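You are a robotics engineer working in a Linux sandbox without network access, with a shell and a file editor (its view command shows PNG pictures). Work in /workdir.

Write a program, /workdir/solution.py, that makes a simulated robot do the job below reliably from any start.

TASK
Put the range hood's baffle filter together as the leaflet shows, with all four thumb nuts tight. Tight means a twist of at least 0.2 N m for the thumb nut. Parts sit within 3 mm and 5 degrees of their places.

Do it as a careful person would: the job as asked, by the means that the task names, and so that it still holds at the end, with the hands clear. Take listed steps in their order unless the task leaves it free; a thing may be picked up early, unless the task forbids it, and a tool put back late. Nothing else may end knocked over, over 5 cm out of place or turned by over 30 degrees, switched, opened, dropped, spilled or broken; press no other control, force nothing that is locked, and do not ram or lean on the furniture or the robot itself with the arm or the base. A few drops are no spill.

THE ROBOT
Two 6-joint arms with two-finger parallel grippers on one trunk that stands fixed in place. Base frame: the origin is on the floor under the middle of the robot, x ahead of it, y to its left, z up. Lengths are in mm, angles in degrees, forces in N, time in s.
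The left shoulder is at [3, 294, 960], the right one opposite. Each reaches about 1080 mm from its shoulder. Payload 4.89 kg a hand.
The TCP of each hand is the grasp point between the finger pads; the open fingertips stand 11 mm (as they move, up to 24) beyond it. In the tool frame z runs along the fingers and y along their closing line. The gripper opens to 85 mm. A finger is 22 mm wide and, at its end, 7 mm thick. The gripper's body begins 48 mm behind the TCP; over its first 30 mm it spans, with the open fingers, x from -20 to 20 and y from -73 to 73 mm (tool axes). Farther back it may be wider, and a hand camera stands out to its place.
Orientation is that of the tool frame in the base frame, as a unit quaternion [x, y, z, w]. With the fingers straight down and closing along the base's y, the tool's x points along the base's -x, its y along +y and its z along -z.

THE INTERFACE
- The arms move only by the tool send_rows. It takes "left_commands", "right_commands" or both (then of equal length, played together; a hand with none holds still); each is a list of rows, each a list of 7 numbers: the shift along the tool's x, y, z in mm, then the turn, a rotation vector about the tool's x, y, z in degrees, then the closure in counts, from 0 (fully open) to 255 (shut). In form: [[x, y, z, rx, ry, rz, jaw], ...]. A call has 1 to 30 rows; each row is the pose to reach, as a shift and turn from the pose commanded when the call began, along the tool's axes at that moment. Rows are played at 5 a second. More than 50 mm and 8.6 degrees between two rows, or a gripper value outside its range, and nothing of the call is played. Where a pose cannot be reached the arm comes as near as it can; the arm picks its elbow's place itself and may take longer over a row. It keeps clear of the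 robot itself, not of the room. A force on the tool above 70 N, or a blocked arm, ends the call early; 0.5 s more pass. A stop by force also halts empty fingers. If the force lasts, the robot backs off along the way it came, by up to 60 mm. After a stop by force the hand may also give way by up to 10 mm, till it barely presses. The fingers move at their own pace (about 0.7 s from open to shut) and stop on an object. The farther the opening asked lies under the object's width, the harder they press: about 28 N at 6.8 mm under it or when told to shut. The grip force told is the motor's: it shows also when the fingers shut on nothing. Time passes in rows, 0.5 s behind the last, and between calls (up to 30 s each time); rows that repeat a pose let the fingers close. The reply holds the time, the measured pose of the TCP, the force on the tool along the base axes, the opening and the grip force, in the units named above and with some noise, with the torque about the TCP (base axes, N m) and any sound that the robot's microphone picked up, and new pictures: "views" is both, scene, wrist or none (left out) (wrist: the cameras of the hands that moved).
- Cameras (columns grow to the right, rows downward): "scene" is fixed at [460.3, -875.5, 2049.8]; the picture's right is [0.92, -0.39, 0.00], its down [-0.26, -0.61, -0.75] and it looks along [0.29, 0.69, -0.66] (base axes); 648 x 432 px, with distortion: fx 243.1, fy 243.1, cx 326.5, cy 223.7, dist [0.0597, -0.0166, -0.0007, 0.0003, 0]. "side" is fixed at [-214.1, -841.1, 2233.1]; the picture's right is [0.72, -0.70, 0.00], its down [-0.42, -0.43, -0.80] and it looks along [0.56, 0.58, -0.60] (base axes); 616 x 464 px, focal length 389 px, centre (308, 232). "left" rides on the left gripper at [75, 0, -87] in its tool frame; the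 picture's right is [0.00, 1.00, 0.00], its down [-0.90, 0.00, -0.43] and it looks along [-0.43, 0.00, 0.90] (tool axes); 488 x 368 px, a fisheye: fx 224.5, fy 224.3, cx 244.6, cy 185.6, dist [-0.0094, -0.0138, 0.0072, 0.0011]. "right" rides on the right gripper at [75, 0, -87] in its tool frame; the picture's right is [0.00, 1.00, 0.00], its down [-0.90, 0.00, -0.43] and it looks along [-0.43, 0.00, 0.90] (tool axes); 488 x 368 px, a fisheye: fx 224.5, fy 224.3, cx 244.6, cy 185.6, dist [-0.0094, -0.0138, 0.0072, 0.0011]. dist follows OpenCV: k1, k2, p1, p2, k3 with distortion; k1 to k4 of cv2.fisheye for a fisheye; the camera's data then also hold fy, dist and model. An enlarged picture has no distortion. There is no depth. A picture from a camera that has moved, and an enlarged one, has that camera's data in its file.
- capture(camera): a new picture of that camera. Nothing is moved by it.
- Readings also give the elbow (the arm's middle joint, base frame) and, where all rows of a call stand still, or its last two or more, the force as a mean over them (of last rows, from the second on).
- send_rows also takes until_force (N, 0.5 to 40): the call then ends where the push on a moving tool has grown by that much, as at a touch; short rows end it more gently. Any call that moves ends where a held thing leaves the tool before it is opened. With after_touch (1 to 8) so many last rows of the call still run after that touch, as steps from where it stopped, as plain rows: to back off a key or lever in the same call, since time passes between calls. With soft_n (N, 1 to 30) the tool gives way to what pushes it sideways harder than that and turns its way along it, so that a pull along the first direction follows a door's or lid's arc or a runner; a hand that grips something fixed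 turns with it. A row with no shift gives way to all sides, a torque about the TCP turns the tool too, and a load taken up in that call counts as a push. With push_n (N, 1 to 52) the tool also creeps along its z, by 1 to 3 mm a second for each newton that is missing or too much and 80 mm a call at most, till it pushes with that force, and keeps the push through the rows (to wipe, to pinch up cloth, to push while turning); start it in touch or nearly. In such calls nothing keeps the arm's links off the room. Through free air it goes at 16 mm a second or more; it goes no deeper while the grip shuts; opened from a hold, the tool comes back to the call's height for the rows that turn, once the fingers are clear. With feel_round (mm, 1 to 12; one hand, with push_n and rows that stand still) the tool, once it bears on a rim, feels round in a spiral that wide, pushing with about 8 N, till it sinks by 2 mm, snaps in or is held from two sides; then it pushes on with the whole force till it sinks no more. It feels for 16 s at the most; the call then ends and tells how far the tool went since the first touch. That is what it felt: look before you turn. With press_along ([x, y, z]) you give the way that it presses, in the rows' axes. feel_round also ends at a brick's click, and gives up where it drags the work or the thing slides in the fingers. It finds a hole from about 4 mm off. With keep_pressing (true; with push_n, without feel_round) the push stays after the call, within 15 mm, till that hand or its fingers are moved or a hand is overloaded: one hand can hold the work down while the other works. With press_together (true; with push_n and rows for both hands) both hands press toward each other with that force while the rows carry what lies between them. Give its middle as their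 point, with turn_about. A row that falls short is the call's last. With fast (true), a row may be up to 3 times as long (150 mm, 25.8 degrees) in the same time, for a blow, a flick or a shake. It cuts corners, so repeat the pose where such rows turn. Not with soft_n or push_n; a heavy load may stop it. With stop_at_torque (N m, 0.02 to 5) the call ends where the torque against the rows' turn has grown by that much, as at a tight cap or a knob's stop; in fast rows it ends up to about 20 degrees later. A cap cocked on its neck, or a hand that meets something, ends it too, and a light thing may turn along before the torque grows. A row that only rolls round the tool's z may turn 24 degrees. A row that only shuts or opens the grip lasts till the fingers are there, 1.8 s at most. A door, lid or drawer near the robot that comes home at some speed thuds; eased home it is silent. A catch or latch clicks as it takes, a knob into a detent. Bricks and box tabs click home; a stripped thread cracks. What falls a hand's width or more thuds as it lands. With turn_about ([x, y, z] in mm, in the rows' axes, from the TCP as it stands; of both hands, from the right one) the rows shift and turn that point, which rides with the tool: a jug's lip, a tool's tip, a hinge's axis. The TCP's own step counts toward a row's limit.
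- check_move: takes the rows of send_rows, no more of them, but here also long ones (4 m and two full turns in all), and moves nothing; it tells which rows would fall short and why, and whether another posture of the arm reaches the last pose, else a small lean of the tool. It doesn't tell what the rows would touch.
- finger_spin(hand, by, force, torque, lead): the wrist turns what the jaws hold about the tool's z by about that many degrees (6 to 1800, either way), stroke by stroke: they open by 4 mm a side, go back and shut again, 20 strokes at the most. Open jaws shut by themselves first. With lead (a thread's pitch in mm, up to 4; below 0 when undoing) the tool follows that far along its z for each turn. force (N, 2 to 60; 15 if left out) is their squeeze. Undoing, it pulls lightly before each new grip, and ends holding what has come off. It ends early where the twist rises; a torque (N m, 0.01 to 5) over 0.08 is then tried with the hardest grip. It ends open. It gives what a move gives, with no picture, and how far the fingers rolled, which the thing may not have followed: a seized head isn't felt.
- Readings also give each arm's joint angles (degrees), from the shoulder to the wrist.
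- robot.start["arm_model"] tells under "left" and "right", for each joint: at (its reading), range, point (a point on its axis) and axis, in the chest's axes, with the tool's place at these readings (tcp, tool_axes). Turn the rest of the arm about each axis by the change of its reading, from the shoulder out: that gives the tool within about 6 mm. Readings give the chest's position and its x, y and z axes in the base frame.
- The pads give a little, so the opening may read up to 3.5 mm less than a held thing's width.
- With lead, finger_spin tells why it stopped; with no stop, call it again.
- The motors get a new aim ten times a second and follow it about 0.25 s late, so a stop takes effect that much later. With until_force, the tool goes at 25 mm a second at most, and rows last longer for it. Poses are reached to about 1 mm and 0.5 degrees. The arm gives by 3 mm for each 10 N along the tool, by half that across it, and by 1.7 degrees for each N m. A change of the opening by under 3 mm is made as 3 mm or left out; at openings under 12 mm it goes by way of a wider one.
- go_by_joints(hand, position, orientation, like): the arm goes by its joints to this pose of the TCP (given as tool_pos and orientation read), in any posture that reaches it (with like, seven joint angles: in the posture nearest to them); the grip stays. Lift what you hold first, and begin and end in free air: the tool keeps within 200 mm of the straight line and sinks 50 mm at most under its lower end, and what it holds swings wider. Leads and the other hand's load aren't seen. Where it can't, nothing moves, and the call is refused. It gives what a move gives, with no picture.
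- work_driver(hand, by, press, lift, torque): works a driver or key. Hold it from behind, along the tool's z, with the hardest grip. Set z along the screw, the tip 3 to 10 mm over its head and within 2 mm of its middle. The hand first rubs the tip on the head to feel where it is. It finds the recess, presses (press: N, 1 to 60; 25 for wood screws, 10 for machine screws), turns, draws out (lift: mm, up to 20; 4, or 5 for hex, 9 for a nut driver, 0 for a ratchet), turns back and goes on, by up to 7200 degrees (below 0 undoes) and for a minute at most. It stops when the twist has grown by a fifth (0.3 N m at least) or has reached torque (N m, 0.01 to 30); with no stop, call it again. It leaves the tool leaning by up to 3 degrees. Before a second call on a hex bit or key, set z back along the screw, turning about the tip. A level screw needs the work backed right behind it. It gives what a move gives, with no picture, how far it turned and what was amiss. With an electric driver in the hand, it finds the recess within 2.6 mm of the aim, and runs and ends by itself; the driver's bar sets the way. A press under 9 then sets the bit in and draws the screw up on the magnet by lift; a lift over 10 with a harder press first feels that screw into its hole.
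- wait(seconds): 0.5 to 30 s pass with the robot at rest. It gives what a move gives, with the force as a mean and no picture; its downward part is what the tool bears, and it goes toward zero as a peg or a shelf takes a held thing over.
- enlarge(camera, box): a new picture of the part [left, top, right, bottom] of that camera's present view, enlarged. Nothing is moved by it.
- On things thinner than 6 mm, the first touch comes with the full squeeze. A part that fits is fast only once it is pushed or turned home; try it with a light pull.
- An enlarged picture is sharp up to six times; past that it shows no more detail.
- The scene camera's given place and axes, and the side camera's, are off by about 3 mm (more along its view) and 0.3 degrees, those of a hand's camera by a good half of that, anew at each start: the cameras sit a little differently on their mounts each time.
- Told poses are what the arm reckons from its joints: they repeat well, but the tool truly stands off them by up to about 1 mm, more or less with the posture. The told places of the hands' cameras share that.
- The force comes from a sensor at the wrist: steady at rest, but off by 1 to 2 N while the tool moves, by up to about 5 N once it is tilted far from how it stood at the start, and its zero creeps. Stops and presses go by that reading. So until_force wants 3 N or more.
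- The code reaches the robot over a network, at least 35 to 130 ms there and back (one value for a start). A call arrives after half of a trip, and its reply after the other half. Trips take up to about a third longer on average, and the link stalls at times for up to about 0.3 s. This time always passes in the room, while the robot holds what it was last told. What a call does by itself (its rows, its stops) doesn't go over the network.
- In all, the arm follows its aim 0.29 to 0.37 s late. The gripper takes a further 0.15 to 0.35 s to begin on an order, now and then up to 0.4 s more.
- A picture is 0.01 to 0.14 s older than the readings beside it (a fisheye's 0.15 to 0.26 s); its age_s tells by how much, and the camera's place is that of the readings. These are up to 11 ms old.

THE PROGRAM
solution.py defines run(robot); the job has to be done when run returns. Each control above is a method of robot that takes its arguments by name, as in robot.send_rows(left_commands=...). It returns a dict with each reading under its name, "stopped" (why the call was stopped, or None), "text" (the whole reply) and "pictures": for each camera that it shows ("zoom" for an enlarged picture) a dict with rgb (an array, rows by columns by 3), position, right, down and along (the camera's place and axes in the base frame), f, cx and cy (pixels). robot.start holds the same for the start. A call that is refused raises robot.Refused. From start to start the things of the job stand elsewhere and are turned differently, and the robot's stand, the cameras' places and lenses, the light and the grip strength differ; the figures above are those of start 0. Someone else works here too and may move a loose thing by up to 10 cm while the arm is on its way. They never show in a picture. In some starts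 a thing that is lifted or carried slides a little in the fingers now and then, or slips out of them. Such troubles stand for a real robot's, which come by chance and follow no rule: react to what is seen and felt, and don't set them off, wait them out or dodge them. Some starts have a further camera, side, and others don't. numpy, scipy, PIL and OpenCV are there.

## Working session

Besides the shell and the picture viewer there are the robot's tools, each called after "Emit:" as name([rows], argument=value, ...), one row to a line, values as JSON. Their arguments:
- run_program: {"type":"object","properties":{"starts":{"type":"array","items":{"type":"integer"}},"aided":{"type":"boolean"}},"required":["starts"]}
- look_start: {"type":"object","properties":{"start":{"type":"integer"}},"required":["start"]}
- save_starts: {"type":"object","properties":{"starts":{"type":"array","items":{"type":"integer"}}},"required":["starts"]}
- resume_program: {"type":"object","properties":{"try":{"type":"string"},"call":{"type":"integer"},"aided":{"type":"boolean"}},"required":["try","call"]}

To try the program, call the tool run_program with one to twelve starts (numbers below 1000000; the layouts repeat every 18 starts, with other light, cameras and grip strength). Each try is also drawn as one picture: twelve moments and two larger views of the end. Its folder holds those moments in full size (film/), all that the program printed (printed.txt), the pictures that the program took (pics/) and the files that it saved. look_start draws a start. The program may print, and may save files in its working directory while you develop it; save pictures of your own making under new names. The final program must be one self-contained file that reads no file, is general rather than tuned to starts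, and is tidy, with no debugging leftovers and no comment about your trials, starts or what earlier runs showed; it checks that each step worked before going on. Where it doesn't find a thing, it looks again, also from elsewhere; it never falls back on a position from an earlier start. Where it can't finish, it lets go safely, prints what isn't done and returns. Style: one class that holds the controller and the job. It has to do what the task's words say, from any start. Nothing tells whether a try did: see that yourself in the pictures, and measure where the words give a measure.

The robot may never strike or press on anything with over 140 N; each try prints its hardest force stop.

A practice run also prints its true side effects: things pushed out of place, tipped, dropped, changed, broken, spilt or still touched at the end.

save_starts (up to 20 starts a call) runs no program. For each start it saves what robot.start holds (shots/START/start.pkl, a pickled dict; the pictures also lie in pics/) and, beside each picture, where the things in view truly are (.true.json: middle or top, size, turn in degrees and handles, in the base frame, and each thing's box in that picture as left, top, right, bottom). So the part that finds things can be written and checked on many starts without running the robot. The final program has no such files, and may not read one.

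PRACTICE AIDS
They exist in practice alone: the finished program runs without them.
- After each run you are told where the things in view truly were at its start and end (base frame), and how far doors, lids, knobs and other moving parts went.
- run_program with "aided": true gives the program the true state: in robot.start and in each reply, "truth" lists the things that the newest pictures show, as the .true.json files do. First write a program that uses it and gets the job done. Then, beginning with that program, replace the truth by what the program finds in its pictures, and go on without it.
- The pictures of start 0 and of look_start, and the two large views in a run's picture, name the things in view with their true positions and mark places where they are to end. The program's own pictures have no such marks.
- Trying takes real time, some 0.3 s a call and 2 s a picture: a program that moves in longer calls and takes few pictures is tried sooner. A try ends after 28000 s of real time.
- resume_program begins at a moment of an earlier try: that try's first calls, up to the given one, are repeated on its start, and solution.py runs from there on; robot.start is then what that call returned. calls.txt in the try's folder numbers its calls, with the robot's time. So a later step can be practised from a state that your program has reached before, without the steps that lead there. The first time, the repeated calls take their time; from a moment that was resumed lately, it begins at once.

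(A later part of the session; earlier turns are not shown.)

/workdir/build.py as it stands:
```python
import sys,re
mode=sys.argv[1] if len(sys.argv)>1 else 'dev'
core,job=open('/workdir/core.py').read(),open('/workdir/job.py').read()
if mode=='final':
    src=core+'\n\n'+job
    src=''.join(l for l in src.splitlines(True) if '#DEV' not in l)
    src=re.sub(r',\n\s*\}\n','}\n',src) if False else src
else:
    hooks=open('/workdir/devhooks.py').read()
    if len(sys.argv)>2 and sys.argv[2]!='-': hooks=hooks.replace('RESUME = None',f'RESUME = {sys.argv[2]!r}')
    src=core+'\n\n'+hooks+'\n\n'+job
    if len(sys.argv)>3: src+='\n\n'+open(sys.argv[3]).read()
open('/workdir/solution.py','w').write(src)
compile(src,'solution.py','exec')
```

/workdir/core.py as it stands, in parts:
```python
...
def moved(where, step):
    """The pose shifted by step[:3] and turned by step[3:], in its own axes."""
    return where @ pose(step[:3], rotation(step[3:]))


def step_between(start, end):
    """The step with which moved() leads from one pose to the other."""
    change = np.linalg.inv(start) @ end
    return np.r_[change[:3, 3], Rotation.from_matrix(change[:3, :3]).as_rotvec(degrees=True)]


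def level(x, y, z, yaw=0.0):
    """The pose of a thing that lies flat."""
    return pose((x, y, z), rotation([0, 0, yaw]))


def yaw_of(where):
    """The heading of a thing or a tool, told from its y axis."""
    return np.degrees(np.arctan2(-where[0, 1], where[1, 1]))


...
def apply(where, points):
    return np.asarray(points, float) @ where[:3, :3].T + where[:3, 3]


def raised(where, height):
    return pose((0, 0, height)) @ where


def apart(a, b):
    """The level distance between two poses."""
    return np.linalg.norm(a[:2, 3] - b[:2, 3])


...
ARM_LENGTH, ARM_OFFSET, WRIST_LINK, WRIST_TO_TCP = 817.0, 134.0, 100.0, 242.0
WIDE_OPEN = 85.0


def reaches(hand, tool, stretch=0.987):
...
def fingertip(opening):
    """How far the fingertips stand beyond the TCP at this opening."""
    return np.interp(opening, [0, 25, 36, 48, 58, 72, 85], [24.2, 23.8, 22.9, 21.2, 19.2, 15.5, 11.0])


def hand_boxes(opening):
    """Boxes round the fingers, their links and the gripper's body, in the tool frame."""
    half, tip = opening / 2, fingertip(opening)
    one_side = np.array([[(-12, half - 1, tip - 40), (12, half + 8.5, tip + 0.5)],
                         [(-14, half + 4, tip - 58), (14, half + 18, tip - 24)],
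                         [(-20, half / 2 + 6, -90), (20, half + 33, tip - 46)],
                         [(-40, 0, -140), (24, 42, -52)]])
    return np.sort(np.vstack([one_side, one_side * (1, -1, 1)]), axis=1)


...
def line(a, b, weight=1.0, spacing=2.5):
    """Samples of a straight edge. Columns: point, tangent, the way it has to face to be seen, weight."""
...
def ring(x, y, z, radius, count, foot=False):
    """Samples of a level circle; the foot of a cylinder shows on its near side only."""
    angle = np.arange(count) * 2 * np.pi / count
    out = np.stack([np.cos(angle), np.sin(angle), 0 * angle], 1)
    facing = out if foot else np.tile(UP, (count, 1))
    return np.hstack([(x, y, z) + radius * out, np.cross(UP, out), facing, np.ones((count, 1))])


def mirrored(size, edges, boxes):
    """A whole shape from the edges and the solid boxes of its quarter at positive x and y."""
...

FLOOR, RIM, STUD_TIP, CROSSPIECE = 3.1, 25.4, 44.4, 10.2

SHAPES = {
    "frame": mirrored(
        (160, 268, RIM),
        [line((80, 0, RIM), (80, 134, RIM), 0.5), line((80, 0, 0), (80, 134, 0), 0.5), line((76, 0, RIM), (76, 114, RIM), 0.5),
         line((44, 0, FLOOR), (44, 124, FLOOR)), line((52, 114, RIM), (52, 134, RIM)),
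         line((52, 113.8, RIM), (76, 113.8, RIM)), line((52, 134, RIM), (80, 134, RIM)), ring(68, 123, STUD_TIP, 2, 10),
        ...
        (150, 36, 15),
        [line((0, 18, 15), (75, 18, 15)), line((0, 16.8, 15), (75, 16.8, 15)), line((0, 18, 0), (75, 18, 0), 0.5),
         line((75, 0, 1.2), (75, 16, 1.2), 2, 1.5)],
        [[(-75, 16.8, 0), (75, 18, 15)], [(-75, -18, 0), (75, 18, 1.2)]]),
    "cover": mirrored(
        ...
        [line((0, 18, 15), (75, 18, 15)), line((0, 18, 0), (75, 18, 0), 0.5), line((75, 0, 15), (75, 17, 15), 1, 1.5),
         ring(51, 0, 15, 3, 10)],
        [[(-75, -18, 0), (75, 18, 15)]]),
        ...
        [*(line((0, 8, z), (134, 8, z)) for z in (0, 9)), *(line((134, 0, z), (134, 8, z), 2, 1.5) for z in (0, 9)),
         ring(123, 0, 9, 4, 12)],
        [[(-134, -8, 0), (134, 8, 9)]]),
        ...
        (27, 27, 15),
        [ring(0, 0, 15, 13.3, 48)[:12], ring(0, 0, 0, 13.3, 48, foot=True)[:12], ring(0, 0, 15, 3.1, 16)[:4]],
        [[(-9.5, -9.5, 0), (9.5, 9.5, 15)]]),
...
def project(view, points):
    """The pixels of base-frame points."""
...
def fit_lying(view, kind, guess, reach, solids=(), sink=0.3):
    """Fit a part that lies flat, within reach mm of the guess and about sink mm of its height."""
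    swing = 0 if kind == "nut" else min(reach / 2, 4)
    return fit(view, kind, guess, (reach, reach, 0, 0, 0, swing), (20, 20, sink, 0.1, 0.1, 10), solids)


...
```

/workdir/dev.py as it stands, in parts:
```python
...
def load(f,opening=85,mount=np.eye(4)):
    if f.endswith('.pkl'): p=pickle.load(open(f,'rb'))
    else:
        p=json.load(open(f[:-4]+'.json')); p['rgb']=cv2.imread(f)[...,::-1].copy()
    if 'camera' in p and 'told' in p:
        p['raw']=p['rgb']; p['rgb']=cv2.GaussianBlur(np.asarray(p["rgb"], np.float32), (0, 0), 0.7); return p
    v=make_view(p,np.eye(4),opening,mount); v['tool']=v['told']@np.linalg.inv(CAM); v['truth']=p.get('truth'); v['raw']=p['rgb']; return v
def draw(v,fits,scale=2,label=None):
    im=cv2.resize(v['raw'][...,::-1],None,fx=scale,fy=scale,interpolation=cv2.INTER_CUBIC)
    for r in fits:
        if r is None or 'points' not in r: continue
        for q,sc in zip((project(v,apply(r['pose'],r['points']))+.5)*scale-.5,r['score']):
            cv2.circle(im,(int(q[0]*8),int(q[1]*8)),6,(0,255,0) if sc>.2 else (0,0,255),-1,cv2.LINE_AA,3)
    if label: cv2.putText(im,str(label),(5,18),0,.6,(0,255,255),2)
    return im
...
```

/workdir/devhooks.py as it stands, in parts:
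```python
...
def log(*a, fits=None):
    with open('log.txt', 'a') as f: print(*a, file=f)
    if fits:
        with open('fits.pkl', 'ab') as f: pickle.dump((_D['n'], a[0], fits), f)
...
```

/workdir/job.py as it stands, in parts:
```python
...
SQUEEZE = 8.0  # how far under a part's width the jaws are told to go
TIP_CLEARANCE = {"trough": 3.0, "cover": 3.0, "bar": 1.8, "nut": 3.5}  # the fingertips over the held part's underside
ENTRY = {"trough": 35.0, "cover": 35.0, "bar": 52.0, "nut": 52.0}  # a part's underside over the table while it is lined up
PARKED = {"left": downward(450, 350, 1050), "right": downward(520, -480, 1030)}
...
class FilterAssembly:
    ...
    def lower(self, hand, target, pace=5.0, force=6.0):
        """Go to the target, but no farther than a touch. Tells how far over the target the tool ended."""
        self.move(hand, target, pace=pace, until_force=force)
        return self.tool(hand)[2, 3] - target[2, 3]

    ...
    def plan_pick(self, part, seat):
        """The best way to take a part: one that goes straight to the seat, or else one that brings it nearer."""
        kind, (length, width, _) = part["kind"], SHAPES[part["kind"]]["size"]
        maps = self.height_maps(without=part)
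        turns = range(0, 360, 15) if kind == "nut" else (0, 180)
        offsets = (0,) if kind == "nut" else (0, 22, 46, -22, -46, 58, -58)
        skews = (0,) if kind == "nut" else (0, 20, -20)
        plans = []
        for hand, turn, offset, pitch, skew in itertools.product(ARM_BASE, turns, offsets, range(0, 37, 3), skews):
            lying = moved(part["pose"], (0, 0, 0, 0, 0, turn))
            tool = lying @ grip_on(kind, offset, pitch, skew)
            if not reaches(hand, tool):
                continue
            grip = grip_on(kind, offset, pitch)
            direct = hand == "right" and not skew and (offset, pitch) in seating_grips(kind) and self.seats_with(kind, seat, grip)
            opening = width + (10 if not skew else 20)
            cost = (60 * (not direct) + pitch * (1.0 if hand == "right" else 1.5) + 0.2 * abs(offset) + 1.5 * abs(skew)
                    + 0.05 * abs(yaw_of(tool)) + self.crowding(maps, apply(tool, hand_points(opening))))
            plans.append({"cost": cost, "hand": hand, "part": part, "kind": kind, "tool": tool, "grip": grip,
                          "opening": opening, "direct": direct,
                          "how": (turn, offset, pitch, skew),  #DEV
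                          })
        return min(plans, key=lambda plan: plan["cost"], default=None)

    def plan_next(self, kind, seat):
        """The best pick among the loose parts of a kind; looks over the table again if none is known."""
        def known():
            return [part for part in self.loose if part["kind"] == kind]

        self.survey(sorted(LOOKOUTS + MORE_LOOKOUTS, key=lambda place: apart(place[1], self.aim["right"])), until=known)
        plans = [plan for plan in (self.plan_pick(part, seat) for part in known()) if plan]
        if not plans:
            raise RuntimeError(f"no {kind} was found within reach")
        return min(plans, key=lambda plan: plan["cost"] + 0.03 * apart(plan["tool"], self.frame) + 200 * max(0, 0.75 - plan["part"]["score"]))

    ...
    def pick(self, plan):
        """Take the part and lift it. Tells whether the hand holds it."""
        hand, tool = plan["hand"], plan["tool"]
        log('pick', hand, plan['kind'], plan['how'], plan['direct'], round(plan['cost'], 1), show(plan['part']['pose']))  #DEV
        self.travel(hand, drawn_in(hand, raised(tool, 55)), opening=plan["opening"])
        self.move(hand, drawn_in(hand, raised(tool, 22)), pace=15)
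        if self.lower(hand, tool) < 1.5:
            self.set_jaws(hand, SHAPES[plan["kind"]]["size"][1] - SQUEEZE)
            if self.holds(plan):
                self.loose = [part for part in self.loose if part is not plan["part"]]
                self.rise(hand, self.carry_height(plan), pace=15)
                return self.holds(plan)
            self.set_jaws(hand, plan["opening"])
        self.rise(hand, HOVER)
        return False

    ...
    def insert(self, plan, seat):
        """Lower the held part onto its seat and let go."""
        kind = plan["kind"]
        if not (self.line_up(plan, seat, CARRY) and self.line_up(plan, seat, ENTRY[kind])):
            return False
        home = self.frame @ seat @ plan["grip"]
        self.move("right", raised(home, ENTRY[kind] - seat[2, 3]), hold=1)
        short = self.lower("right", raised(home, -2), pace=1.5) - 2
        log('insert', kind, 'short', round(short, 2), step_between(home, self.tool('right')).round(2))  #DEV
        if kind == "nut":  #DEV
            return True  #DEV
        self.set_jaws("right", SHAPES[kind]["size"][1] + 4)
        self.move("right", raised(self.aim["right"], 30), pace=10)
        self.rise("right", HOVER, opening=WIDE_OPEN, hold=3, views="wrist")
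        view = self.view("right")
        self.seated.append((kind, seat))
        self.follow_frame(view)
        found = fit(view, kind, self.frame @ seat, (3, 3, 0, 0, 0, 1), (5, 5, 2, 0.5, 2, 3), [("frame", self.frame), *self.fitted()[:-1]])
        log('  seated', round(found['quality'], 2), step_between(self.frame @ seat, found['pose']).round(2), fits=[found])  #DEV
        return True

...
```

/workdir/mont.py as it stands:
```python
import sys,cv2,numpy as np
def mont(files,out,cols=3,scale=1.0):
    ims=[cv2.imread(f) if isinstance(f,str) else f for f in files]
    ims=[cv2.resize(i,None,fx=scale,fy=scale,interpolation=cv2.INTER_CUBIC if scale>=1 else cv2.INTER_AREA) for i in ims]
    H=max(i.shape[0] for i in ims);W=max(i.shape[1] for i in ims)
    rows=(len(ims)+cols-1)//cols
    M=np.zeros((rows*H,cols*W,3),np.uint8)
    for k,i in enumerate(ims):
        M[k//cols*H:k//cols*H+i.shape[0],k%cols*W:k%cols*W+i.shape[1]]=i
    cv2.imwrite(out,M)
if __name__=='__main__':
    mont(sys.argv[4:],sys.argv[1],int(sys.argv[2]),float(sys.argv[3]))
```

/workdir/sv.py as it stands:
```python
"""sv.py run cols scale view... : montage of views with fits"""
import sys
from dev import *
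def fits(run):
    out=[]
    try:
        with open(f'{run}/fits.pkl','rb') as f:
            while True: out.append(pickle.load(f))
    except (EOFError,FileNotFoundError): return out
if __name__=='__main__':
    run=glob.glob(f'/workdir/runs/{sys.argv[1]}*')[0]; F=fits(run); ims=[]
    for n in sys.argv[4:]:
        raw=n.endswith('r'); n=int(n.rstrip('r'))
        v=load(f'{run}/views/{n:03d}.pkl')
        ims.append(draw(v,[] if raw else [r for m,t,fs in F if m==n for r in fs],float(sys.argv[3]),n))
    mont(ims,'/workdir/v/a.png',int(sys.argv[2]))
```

View /workdir/v/a.png

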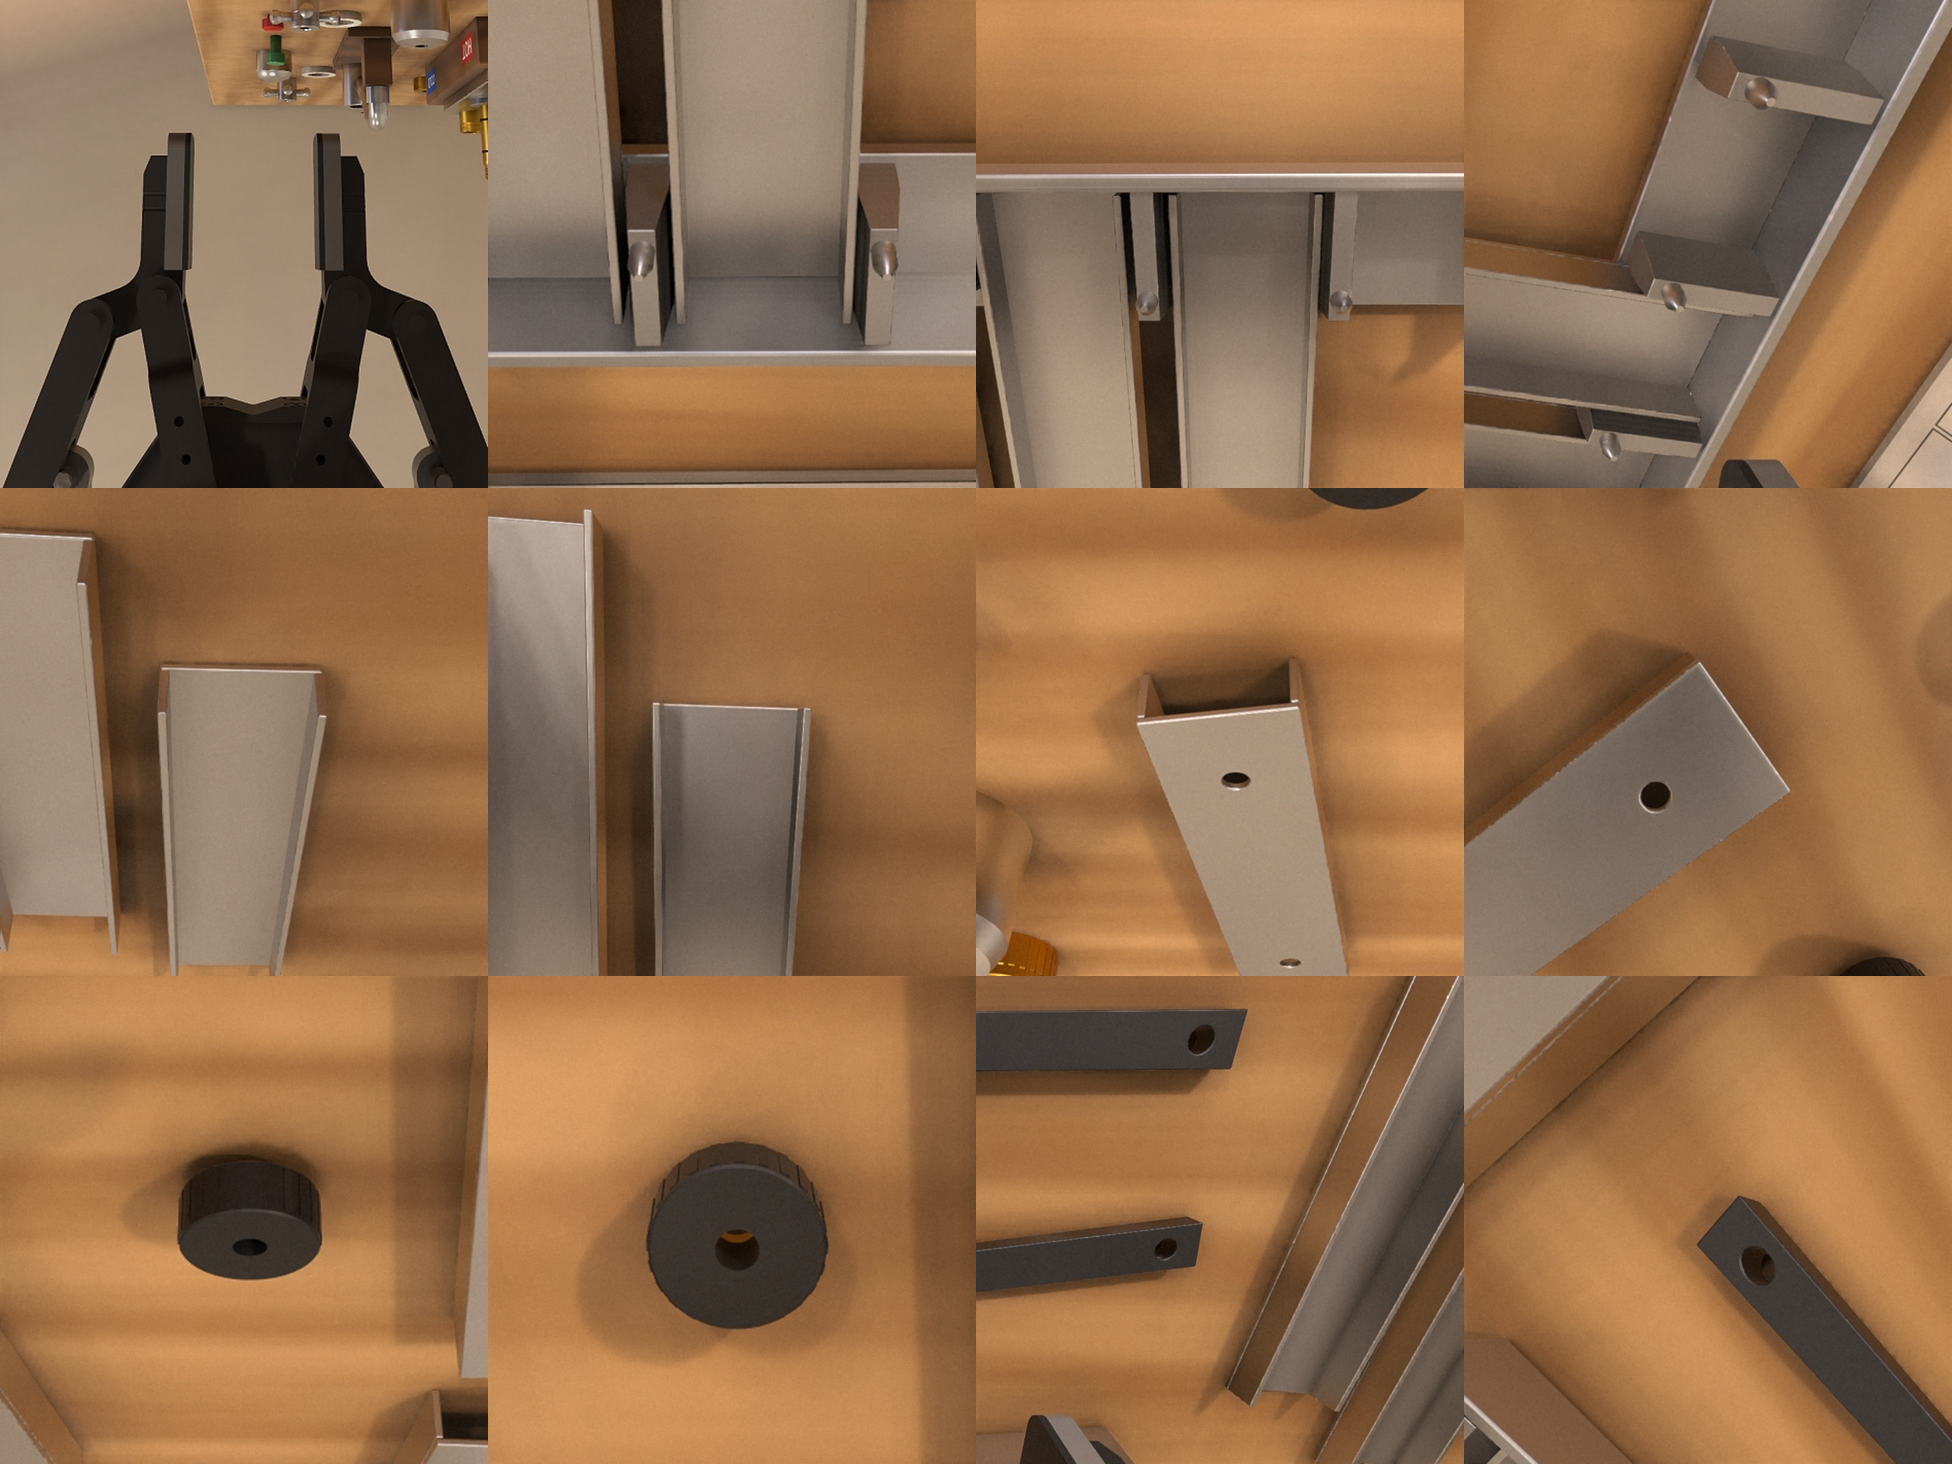

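```bash
cd /workdir && cat > ba2.py <<'EOF'
from dev import *
import core
def shapes(d):
    R=d['rim']
    return {
    "frame": mirrored((160,268,27),
        [line((d['wo'], 0, R), (d['wo'], 134, R), 0.5), line((d['wf'], 0, d['fz']), (d['wf'], 134, d['fz']), 0.5), line((d['wi'], 0, R), (d['wi'], 114, R), 0.5),
         line((d['fi'], 0, d['floor']), (d['fi'], 124, d['floor'])), line((d['bu'], 114, R), (d['bu'], 134, R)),
         line((52, d['bv'], R), (76, d['bv'], R)), line((52, d['end'], R), (80, d['end'], R)), ring(d['su'], d['sv'], d['sz'], d['sr'], 10),
         *(line((0, y, d['cz']), (44, y, d['cz'])) for y in (d['ci'], d['co'])),
         *(line((55, y + side, d['rib']), (76, y + side, d['rib'])) for y in (23, 69) for side in (-d['rw'], d['rw']))],
        [[(76, -134, 0), (80, 134, 26.6)], [(44, -134, 0), (76, 134, 4.8)], [(52, 114, 0), (76, 134, 26.6)],
         [(-44, 125, 0), (44, 134, 11.8)], [(65, 120, 0), (71, 126, 45.5)],
         *([(46, y - 2.5, 0), (76, y + 2.5, 24.8)] for y in (23, 69))]),
    "trough": mirrored((150, 36, 15),
        [line((0, d['to'], 15), (75, d['to'], 15)), line((0, d['ti'], 15), (75, d['ti'], 15)), line((0, d['tf'], 0), (75, d['tf'], 0), 0.5),
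         line((d['te'], 0, d['tt']), (d['te'], 16, d['tt']), 2, 1.5)],
        [[(-74.5, 16.4, 0), (74.5, 17.9, 15)], [(-74.5, -17.9, 0), (74.5, 17.9, 1.2)]]),
    "cover": mirrored((150, 36, 15),
        [line((0, d['Co'], 15), (75, d['Co'], 15)), line((0, d['Cf'], 0), (75, d['Cf'], 0), 0.5), line((d['Ce'], 0, 15), (d['Ce'], 17, 15), 1, 1.5),
         ring(d['Ch'], 0, 15, d['Cr'], 10)], [[(-74.5, -17.9, 0), (74.5, 17.9, 15)]]),
    "bar": mirrored((268, 16, 9),
        [*(line((0, d['Bo'], z), (134, d['Bo'], z)) for z in (0, 9)), *(line((d['Be'], 0, z), (d['Be'], 8, z), 2, 1.5) for z in (0, 9)),
         ring(d['Bh'], 0, 9, d['Br'], 12)], [[(-133.5, -7.8, 0), (133.5, 7.8, 9)]]),
    "nut": mirrored((27, 27, 15),
        [ring(0, 0, 15, d['No'], 48)[:12], ring(0, 0, 0, d['Nf'], 48, foot=True)[:12], ring(0, 0, 15, d['Nr'], 16)[:4]],
        [[(-9, -9, 0), (9, 9, 15)]])}
D0=dict(rim=27,wo=80,wf=80,fz=0,wi=76,fi=44,floor=5,bu=52,bv=113.8,end=134,su=68,sv=123,sz=46,sr=2,cz=12,ci=124.4,co=134,rib=25,rw=2.6,
 to=18,ti=16.3,tf=18,te=75,tt=2,Co=18,Cf=18,Ce=75,Ch=51,Cr=3,Bo=8,Be=134,Bh=123,Br=4,No=13.3,Nf=13.3,Nr=3.1)
keys=[k for k in D0 if k not in ('rim',)]
D=dict(D0); R='runs/008_start0/'
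P=pickle.load(open(R+'P.pkl','rb')); st=pickle.load(open('runs/007_start0/state2.pkl','rb')); P['frame']=st['frame']
names=list(P)
obs=[(k,load(f),[]) for k in names[:4] for f in sorted(glob.glob(R+k+'[0-9]*.pkl'))]
obs+=[('frame',load(f'runs/007_start0/views/{n:03d}.pkl'),[]) for n in (1,6,7,8,9)]
obs+=[('frame',load(R+n+'.pkl'),[('trough',P['frame']@level(0,v,5)) for v in (-92,-46)]) for n in ('seatfar','seatnear','seatside')]
obs+=[('frame',load(f'runs/004_start0/{n}.pkl'),[]) for n in 'f1 f2 f3 f4 f5 f1a f1b f2a f2b f2c f3a f3b f3c f4a f4b f5a f5b'.split()]
X=np.r_[-1.28,-1.45,2.3,.05,.03,.03,0,0,np.zeros(15),[D[k] for k in keys]]
def un(x): 
    d=dict(D0); d.update(zip(keys,x[23:]))
    return moved(np.eye(4),x[:6]),{k:moved(level(*P[k][:2,3],740.4,yaw_of(P[k])),(*x[8+3*i:10+3*i],0,0,0,x[10+3*i])) for i,k in enumerate(names)},d
def mv(v,m,x): return {**v,'camera':v['told']@m,'centre':v['centre']+(x[6] if v['dist'] is not None else x[7])}
for it in range(4):
    m,W,d=un(X); core.SHAPES.update(shapes(d))
    M=[fit_lying(mv(v,m,X),k,W[k],4 if it==0 else .6,so,sink=.5 if it==0 else .1) for k,v,so in obs]
    def res(x):
        m,W,d=un(x); S=shapes(d); out=[]
        for (k,v,so),r in zip(obs,M):
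            if r['quality']==0: continue
            q=project(mv(v,m,x),apply(W[k],S[k]['edges'][r['index'],:3]))
            out.append(np.sum((q-r['pixels'])*r['normal'],1)*np.sqrt(r['weight'])*(1 if v['dist'] is not None else 2))
        return np.concatenate(out+[x[:3]/3,x[3:6]/.2,(x[23:]-[D0[k] for k in keys])/2,x[8:23]/50])
    r=least_squares(res,X,loss='cauchy',max_nfev=8,x_scale='jac'); X=r.x
    print(X[:8].round(2),{k:round(float(v),2) for k,v in un(X)[2].items()},r.cost)
m,W,d=un(X); core.SHAPES.update(shapes(d))
for k,v,so in obs:
    r=fit_lying(mv(v,m,X),k,W[k],2,so,sink=2); print(k,v['dist'] is None,round(r['quality'],2),step_between(W[k],r['pose']).round(2)[[0,1,2,5]]) if v['dist'] is not None else 0
EOF
python3 ba2.py
```

```text
[-1.34 -1.32  2.37  0.01  0.02  0.01 -0.14 -0.06] {'rim': 27.0, 'wo': 80.02, 'wf': 79.92, 'fz': -1.17, 'wi': 76.07, 'fi': 44.02, 'floor': 4.84, 'bu': 51.98, 'bv': 113.79, 'end': 134.19, 'su': 68.15, 'sv': 122.98, 'sz': 45.93, 'sr': 2.0, 'cz': 11.67, 'ci': 124.42, 'co': 134.05, 'rib': 24.67, 'rw': 2.59, 'to': 18.71, 'ti': 15.8, 'tf': 18.07, 'te': 75.09, 'tt': 1.42, 'Co': 18.05, 'Cf': 18.92, 'Ce': 74.79, 'Ch': 51.01, 'Cr': 3.04, 'Bo': 7.97, 'Be': 134.04, 'Bh': 122.91, 'Br': 3.9, 'No': 13.3, 'Nf': 13.21, 'Nr': 3.16} 6094.752827203529
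[-1.37 -1.07  2.19 -0.05  0.08 -0.11 -0.03  0.31] {'rim': 27.0, 'wo': 80.21, 'wf': 80.09, 'fz': -1.68, 'wi': 76.28, 'fi': 44.2, 'floor': 4.65, 'bu': 52.26, 'bv': 113.82, 'end': 134.37, 'su': 68.4, 'sv': 122.93, 'sz': 46.14, 'sr': 2.01, 'cz': 11.58, 'ci': 124.57, 'co': 134.28, 'rib': 25.09, 'rw': 2.58, 'to': 18.27, 'ti': 15.97, 'tf': 17.59, 'te': 75.42, 'tt': 1.76, 'Co': 17.96, 'Cf': 18.69, 'Ce': 75.26, 'Ch': 51.19, 'Cr': 3.23, 'Bo': 7.9, 'Be': 134.41, 'Bh': 123.15, 'Br': 3.7, 'No': 13.43, 'Nf': 13.25, 'Nr': 3.31} 3458.722724439887
[-1.38 -1.06  2.19 -0.05  0.07 -0.11 -0.03  0.32] {'rim': 27.0, 'wo': 80.21, 'wf': 80.09, 'fz': -1.83, 'wi': 76.28, 'fi': 44.21, 'floor': 4.66, 'bu': 52.27, 'bv': 113.83, 'end': 134.37, 'su': 68.41, 'sv': 122.92, 'sz': 46.17, 'sr': 2.0, 'cz': 11.59, 'ci': 124.58, 'co': 134.29, 'rib': 25.09, 'rw': 2.58, 'to': 18.19, 'ti': 16.07, 'tf': 17.64, 'te': 75.42, 'tt': 1.76, 'Co': 17.96, 'Cf': 18.59, 'Ce': 75.26, 'Ch': 51.19, 'Cr': 3.25, 'Bo': 7.9, 'Be': 134.43, 'Bh': 123.13, 'Br': 3.68, 'No': 13.49, 'Nf': 13.24, 'Nr': 3.31} 3349.720290778951
[-1.32 -1.09  2.24 -0.06  0.07 -0.11 -0.03  0.41] {'rim': 27.0, 'wo': 80.19, 'wf': 80.04, 'fz': -2.19, 'wi': 76.26, 'fi': 44.22, 'floor': 4.67, 'bu': 52.28, 'bv': 113.82, 'end': 134.35, 'su': 68.39, 'sv': 122.88, 'sz': 46.23, 'sr': 1.99, 'cz': 11.56, 'ci': 124.58, 'co': 134.29, 'rib': 25.08, 'rw': 2.58, 'to': 18.0, 'ti': 16.23, 'tf': 17.73, 'te': 75.43, 'tt': 1.77, 'Co': 17.95, 'Cf': 18.43, 'Ce': 75.25, 'Ch': 51.18, 'Cr': 3.26, 'Bo': 7.9, 'Be': 134.42, 'Bh': 123.06, 'Br': 3.64, 'No': 13.74, 'Nf': 13.37, 'Nr': 3.31} 3064.888502429003
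trough False 0.63 [-0.55 -0.    0.49  0.01]
trough False 0.6 [-0.28 -0.09  0.5   0.1 ]
trough False 0.6 [0.03 0.01 0.23 0.11]
trough False 0.51 [-2.3  -0.08  1.46 -0.04]
cover False 0.71 [-0.33 -0.04  1.01 -0.02]
cover False 0.66 [-0.35 -0.09  0.53 -0.02]
cover False 0.64 [-0.15  0.29  0.72  0.01]
cover False 0.59 [-1.52  0.25  0.09 -0.07]
bar False 0.58 [-0.18  0.04 -0.07  0.01]
bar False 0.59 [-0.29  0.14 -0.18 -0.03]
bar False 0.57 [-0.16  0.26  0.18 -0.02]
bar False 0.66 [-0.49  1.04 -0.6   0.11]
nut False 0.5 [ 0.73  0.04 -2.19  0.05]
nut False 0.53 [ 0.7   1.5  -3.17  0.08]
nut False 0.55 [ 2.77 -1.36 -5.28  0.16]
nut False 0.52 [ 0.9   0.4  -1.13  0.05]
frame False 0.59 [-0.64 -0.43 -0.39 -0.09]
frame False 0.63 [-0.13 -0.26  0.49 -0.06]
frame False 0.69 [-0.19 -0.18  0.1  -0.09]
frame False 0.7 [-0.28  0.13 -0.16 -0.  ]
frame False 0.62 [-0.22 -0.08  0.2  -0.03]
frame False 0.6 [-0.01 -0.18 -0.3  -0.04]
frame False 0.69 [ 0.39  0.36 -0.66 -0.02]
frame False 0.7 [-0.19  1.42 -0.24  0.  ]
frame False 0.47 [-0.85  0.16 -0.11  0.02]
frame False 0.65 [ 0.1   0.57 -0.11 -0.04]
```

```bash
cd /workdir && python3 - <<'EOF'
import re
s=open('core.py').read()
a=s.index('FLOOR, RIM, STUD_TIP'); b=s.index('    "trough": mirrored(')
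s=s[:a]+'''FLOOR, CROSSPIECE, DIVIDER, RIM, STUD_TIP = 5.0, 12.0, 25.0, 27.0, 46.0

SHAPES = {
    "frame": mirrored(
        (160, 268, RIM),
        [line((80.1, 0, RIM), (80.1, 134, RIM), 0.5), line((80, 0, -1), (80, 134, -1), 0.3), line((76.1, 0, RIM), (76.1, 114, RIM), 0.5),
         line((44.1, 0, FLOOR - 0.3), (44.1, 124, FLOOR - 0.3)), line((52.1, 114, RIM), (52.1, 134, RIM)),
         line((52, 113.8, RIM), (76, 113.8, RIM)), line((52, 134.2, RIM), (80, 134.2, RIM)), ring(68.2, 123, STUD_TIP, 2, 10),
         *(line((0, y, CROSSPIECE - 0.3), (44, y, CROSSPIECE - 0.3)) for y in (124.5, 134.2)),
         *(line((55, y + side, DIVIDER), (76, y + side, DIVIDER)) for y in (23, 69) for side in (-2.6, 2.6))],
        [[(76.1, -134, 0), (80, 134, RIM)], [(44.1, -134, 0), (76.1, 134, FLOOR - 0.3)], [(52.1, 114, 0), (76.1, 134, RIM)],
         [(-44, 124.5, 0), (44, 134, CROSSPIECE - 0.3)], [(65, 120, 0), (71, 126, STUD_TIP)],
         *([(46, y - 2.5, 0), (76, y + 2.5, DIVIDER)] for y in (23, 69))]),
'''+s[b:]
s=s.replace('line((0, 16.8, 15), (75, 16.8, 15))','line((0, 16.2, 15), (75, 16.2, 15))').replace('line((75, 0, 1.2), (75, 16, 1.2), 2, 1.5)','line((75.2, 0, 1.8), (75.2, 16, 1.8), 2, 1.5)')
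s=s.replace('[[(-75, 16.8, 0), (75, 18, 15)], [(-75, -18, 0), (75, 18, 1.2)]]','[[(-75, 16.2, 0), (75, 18, 15)], [(-75, -18, 0), (75, 18, 1.8)]]')
s=s.replace('ring(51, 0, 15, 3, 10)','ring(51, 0, 15, 3.2, 12)[:6]').replace('ring(123, 0, 9, 4, 12)','ring(123, 0, 9, 3.7, 16)[:8]')
s=s.replace('ring(0, 0, 15, 13.3, 48)[:12], ring(0, 0, 0, 13.3, 48, foot=True)[:12], ring(0, 0, 15, 3.1, 16)[:4]','ring(0, 0, 15, 13.4, 48)[:12], ring(0, 0, 0, 13.4, 48, foot=True)[:12], ring(0, 0, 15, 3.3, 16)[:4]')
s=s.replace('angle = np.arange(count) * 2 * np.pi / count','angle = (np.arange(count) + 0.5) * 2 * np.pi / count')
a=s.index('    one_side = np.array('); b=s.index('    return np.sort(np.vstack([one_side')
s=s[:a]+'''    one_side = np.array([[(-11.5, half - 0.5, tip - 39), (11.5, half + 7.5, tip + 0.5)],
                         [(-8, half + 6, tip - 45), (8, half + 14.5, tip - RIB_SETBACK)],
                         [(-20, half / 2 + 4, -90), (20, half + 35, tip - 42)],
                         [(-40, 0, -140), (24, 42, -52)]])
'''+s[b:]
s=s.replace('WIDE_OPEN = 85.0\n','WIDE_OPEN = 85.0\nRIB_SETBACK = 6.5  # the fingers are thin for this far from their tips; behind that each has a rib on its back\n')
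open('core.py','w').write(s)
s=open('job.py').read()
s=s.replace('{"trough": 3.0, "cover": 3.0, "bar": 1.8, "nut": 3.5}','{"trough": 6.0, "cover": 6.0, "bar": 1.8, "nut": 3.5}')
s=s.replace('ENTRY = {"trough": 35.0, "cover": 35.0,','ENTRY = {"trough": 36.0, "cover": 36.0,')
s=s.replace('''        short = self.lower("right", raised(home, -2), pace=1.5) - 2
''','''        rib = apply(plan["grip"], [(x, 0, fingertip(SHAPES[kind]["size"][1]) - RIB_SETBACK) for x in (-7, 7)])[:, 2].min()
        beside = any(other == kind and apart(at, seat) < 50 for other, at in self.seated)
        gap = SHAPES[kind]["size"][2] - rib if beside else -1.5
        short = self.lower("right", raised(home, gap), pace=1.5) + gap
        log('gap', gap)  #DEV
''')
s=s.replace('if self.lower(hand, tool) < 1.5:','if self.lower(hand, tool) < 2.5:')
s=s.replace('plan["part"]["score"]))','plan["part"]["score"]))').replace('opening = width + (10 if not skew else 20)','opening = width + (8 if not skew else 20)')
open('job.py','w').write(s)
s=open('devhooks.py').read()
s=s.replace("    with open('log.txt', 'a') as f: print(*a, file=f)","    with open('log.txt', 'a') as f: print(re.sub(r' +',' ',re.sub(r'np.float\\d+\\(([^)]*)\\)',r'\\1',' '.join(map(str,a)))).replace('the force on the tool changed by as much as was asked; the commanded pose now lies on the row\\'s line, as far along as the tool got','TOUCH'), file=f)")
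open('devhooks.py','w').write(s)
EOF
python3 build.py dev
```

```text
(no output)
```

Emit:
run_program(starts=[0], aided=true)

```text
start 0: the program ran to its end; ended at 425 s after 173 calls; force stops 0; side effects: none; picture: runs/009_start0/film.png
truly, at the start (base frame, mm): filter frame middle [856.0, -181.0, 763.0], turned 95.0 degrees; grease trough middle [698.0, -3.0, 747.0], turned -93.0 degrees; grease trough middle [710.0, 62.0, 747.0], turned -92.0 degrees; grease trough middle [720.0, 152.0, 747.0], turned -116.0 degrees; grease trough middle [883.0, 4.0, 747.0], turned -82.0 degrees; grease trough middle [858.0, 134.0, 747.0], turned 165.0 degrees; baffle cover middle [738.0, -364.0, 747.0], turned -91.0 degrees; baffle cover middle [695.0, -428.0, 747.0], turned -85.0 degrees; baffle cover middle [785.0, -562.0, 747.0], turned -81.0 degrees; baffle cover middle [888.0, -428.0, 747.0], turned -95.0 degrees; clamp bar middle [622.0, -185.0, 744.0], turned -89.0 degrees; clamp bar middle [701.0, -177.0, 744.0], turned -83.0 degrees; thumb nut middle [710.0, -486.0, 748.0], turned 149.0 degrees; thumb nut middle [645.0, -546.0, 748.0], turned -91.0 degrees; thumb nut middle [956.0, -596.0, 748.0], turned 23.0 degrees; thumb nut middle [949.0, -513.0, 748.0], turned -76.0 degrees
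truly, at the end (base frame, mm): filter frame middle [856.0, -181.0, 763.0], turned 95.0 degrees; grease trough middle [866.0, -274.0, 764.0], turned -86.0 degrees; grease trough middle [865.0, -228.0, 764.0], turned -86.0 degrees; grease trough middle [857.0, -134.0, 764.0], turned -84.0 degrees; grease trough middle [855.0, -181.0, 752.0], turned -85.0 degrees; grease trough middle [849.0, -90.0, 752.0], turned 94.0 degrees; baffle cover middle [855.0, -158.0, 768.0], turned -85.0 degrees; baffle cover middle [858.0, -201.0, 768.0], turned -82.0 degrees; baffle cover middle [863.0, -250.0, 768.0], turned -85.0 degrees; baffle cover middle [851.0, -107.0, 768.0], turned -81.0 degrees; clamp bar middle [924.0, -175.0, 788.0], turned 95.0 degrees; clamp bar middle [788.0, -186.0, 772.0], turned 95.0 degrees; thumb nut middle [710.0, -486.0, 748.0], turned 149.0 degrees; thumb nut middle [645.0, -546.0, 748.0], turned -91.0 degrees; thumb nut middle [956.0, -596.0, 748.0], turned 23.0 degrees; thumb nut middle [949.0, -513.0, 748.0], turned -76.0 degrees
```

```bash
cd /workdir; grep -E 'calib|held| frame |insert|seated|pick|view|spot' runs/009_start0/log.txt | cut -c1-130 | sed -n '12,200p' | head -90
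```

```text
calib [ 0.89 -0.72 0.06 -1.39 -0.68 2.28 0.03 0.03 0. ] [0.7, 0.7, 0.64] [array([-0.06, 0.18, 0.05, -0.02]), array([-0.08, 0.03, -
calib [ 0.9 -0.72 0.06 -1.39 -0.68 2.27 0.03 0.03 0. ] [0.7, 0.7, 0.64] [array([-0.06, 0.18, 0.05, -0.02]), array([-0.08, 0.03, -0
 view 10
pick right trough (0, 0, 0, 0) True 0.7 [697.24 -3.22 740.5 0. 0. -3.38]
 view 11
 held 0.53 [-2.83 0.09 2.04 -0.06 -2.56 0.23]
 frame 0.65 [0.27 0.43 0.61 0.04 0.18 0.06]
 view 12
 held 0.65 [ 0.19 -0.11 -1.27 -0. 1.41 -0.22]
 frame 0.67 [0.13 0.01 0.43 0.05 0.19 0.02]
insert trough short 20.34 [ 0.68 -0.54 -20.33 -0.09 -0.24 0.22]
 view 13
 frame 0.64 [-0.37 0.02 0.37 0.01 0.14 -0.08]
 seated 0.51 [-6.45 -1.71 -1.05 0.04 -4.58 -0.28]
 view 14
pick right trough (0, 0, 0, 0) True 0.1 [709.8 61.56 740.5 0. 0. -2.02]
 view 15
 held 0.61 [ 0.44 -0.13 0.47 -0.05 -0.88 -0.07]
 frame 0.68 [ 0.07 -0.12 0.58 -0.04 0.17 0.02]
 view 16
 held 0.61 [-4.22 0.27 0.76 -0.04 -0.96 -0.02]
 frame 0.66 [ 0.41 0.09 0.47 -0.02 0.12 -0. ]
insert trough short 17.1 [ 0.57 0.37 -17.09 0.14 -0.34 0.26]
 view 17
 frame 0.63 [-0.6 -0.42 0.19 0.03 0.15 -0.02]
 seated 0.47 [-5.16 -0.11 4.14 -0.03 -0.33 -0.63]
 view 18
pick right trough (0, 22, 0, 0) True 4.8 [883.59 3.9 740.5 0. 0. 7.95]
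 view 19
 held 0.61 [-1.49 -0.06 1.2 -0. -0.45 -0.04]
 frame 0.63 [-0.03 0.22 0.53 -0.05 0.11 0.01]
 view 20
 held 0.69 [ 0.24 0.07 -0.15 -0. -0.08 -0.02]
 frame 0.64 [ 0.54 0.14 0.38 -0.03 0.02 0.03]
insert trough short 12.26 [ 0.25 -0.04 -12.26 0.1 0.05 0.24]
 view 21
 frame 0.61 [-0.65 -0.31 0.45 -0.02 0.14 -0.01]
 seated 0.55 [-1.36 0.34 1.14 -0.04 -0.21 -0. ]
 view 22
 frame outline 0.52 0.14 [790.59 329.19 739.74 0.04 -0. -90.32]
pick right trough (0, 0, 0, 0) True 1.3 [719.86 151.26 740.5 0. 0. -26.37]
 view 23
 held 0.58 [-3.92 -0.04 1.74 -0. -1.48 -0.11]
 frame 0.62 [0.25 0.14 0.56 0.01 0.03 0.01]
 view 24
 held 0.63 [-0.71 0.21 0.11 -0.03 -0.12 0.05]
 frame 0.6 [ 0.4 0.01 0.53 -0.05 0.01 0.03]
insert trough short 12.08 [ -0.2 0.47 -12.09 0.1 -0.57 -0.07]
 view 25
 frame 0.6 [-0.43 -0.2 0.14 -0.09 0.08 -0.01]
 seated 0.49 [-6.37 -0.41 3.14 0. 0.01 -0.59]
 view 26
pick left trough (0, 0, 0, 0) False 63.7 [858.37 134.6 740.5 0. 0. 74.89]
spot 4.085972142248223 [786.98 94.62 740.5 0. 0. -0. ]
 view 27
pick right trough (0, 0, 0, 0) True 0.0 [785.95 94.31 740.5 0. 0. 0.3 ]
 view 28
 held 0.61 [ 1.71 0.12 0.54 0. -0.33 -0.02]
 frame 0.53 [ 0.33 -0.04 0.53 -0.02 0.01 0.03]
 view 29
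 held 0.71 [ 0.02 -0.08 0.42 -0. -0.03 0.04]
 frame 0.51 [ 0.1 0.07 0.63 -0.05 0.05 0.05]
insert trough short 15.35 [ -0.11 0.45 -15.35 0.35 -0.46 0.15]
 view 30
 frame 0.56 [-0.34 -0.29 0.01 -0.12 0.05 -0.07]
 seated 0.58 [-1.89 0.26 1.28 -0.09 -0.62 -0.46]
 view 31
pick right cover (0, 0, 0, 0) True 0.3 [ 886.64 -427.55 740.5 0. 0. -5.48]
 view 32
 held 0.57 [-0.99 0.02 1.42 -0.01 -0.32 -0.13]
 frame 0.59 [-0. 0.14 0.45 -0.07 0.07 0.01]
 view 33
 held 0.59 [ 0.02 0.05 0.23 -0. -0.15 -0.03]
 frame 0.56 [ 0.3 0.14 0.5 -0.05 0.04 -0.04]
insert cover short 10.56 [ -0.68 0.35 -10.57 0.01 -0.24 -0.13]
 view 34
 frame 0.55 [-0.17 -0.33 0.26 -0.09 0.05 0.03]
 seated 0.35 [-0.98 4.24 -3.52 -0.08 0.49 2.28]
 view 35
pick right cover (0, 0, 0, 0) True 1.6 [ 736.63 -364.15 740.5 0. 0. -0.62]
 view 36
 held 0.62 [ 1.32 -0.25 0.06 0. -0.4 0.09]
 frame 0.63 [ 0.08 0.15 0.77 0. 0. -0.07]
 view 37
 held 0.64 [ 0.01 0.33 -0.07 -0.01 -0.03 -0.03]
 frame 0.61 [0.09 0.19 0.67 0.03 0.05 0.04]
insert cover short 8.89 [-0.58 0.28 -8.89 -0.1 -0.55 0.01]
 view 38
 frame 0.58 [-0.49 -0.06 0.19 0. 0.06 0.01]
 seated 0.53 [ 1.28 0.81 2.95 0.02 -2.26 0.84]
```

```bash
cd /workdir && python3 - <<'EOF'
from sv import *
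run='runs/009_start0'; F=fits(run); ims=[]
for n in (11,12,15,16,20,24,28,29):
    v=load(f'{run}/views/{n:03d}.pkl')
    ims.append(draw(v,[r for m,t,fs in F if m==n and 'held' in t for r in fs],2.5)[100:,400:830].copy()); cv2.putText(ims[-1],str(n),(5,20),0,.8,(0,255,255),2)
mont(ims,'v/a.png',4)
EOF
```

```text
(no output)
```

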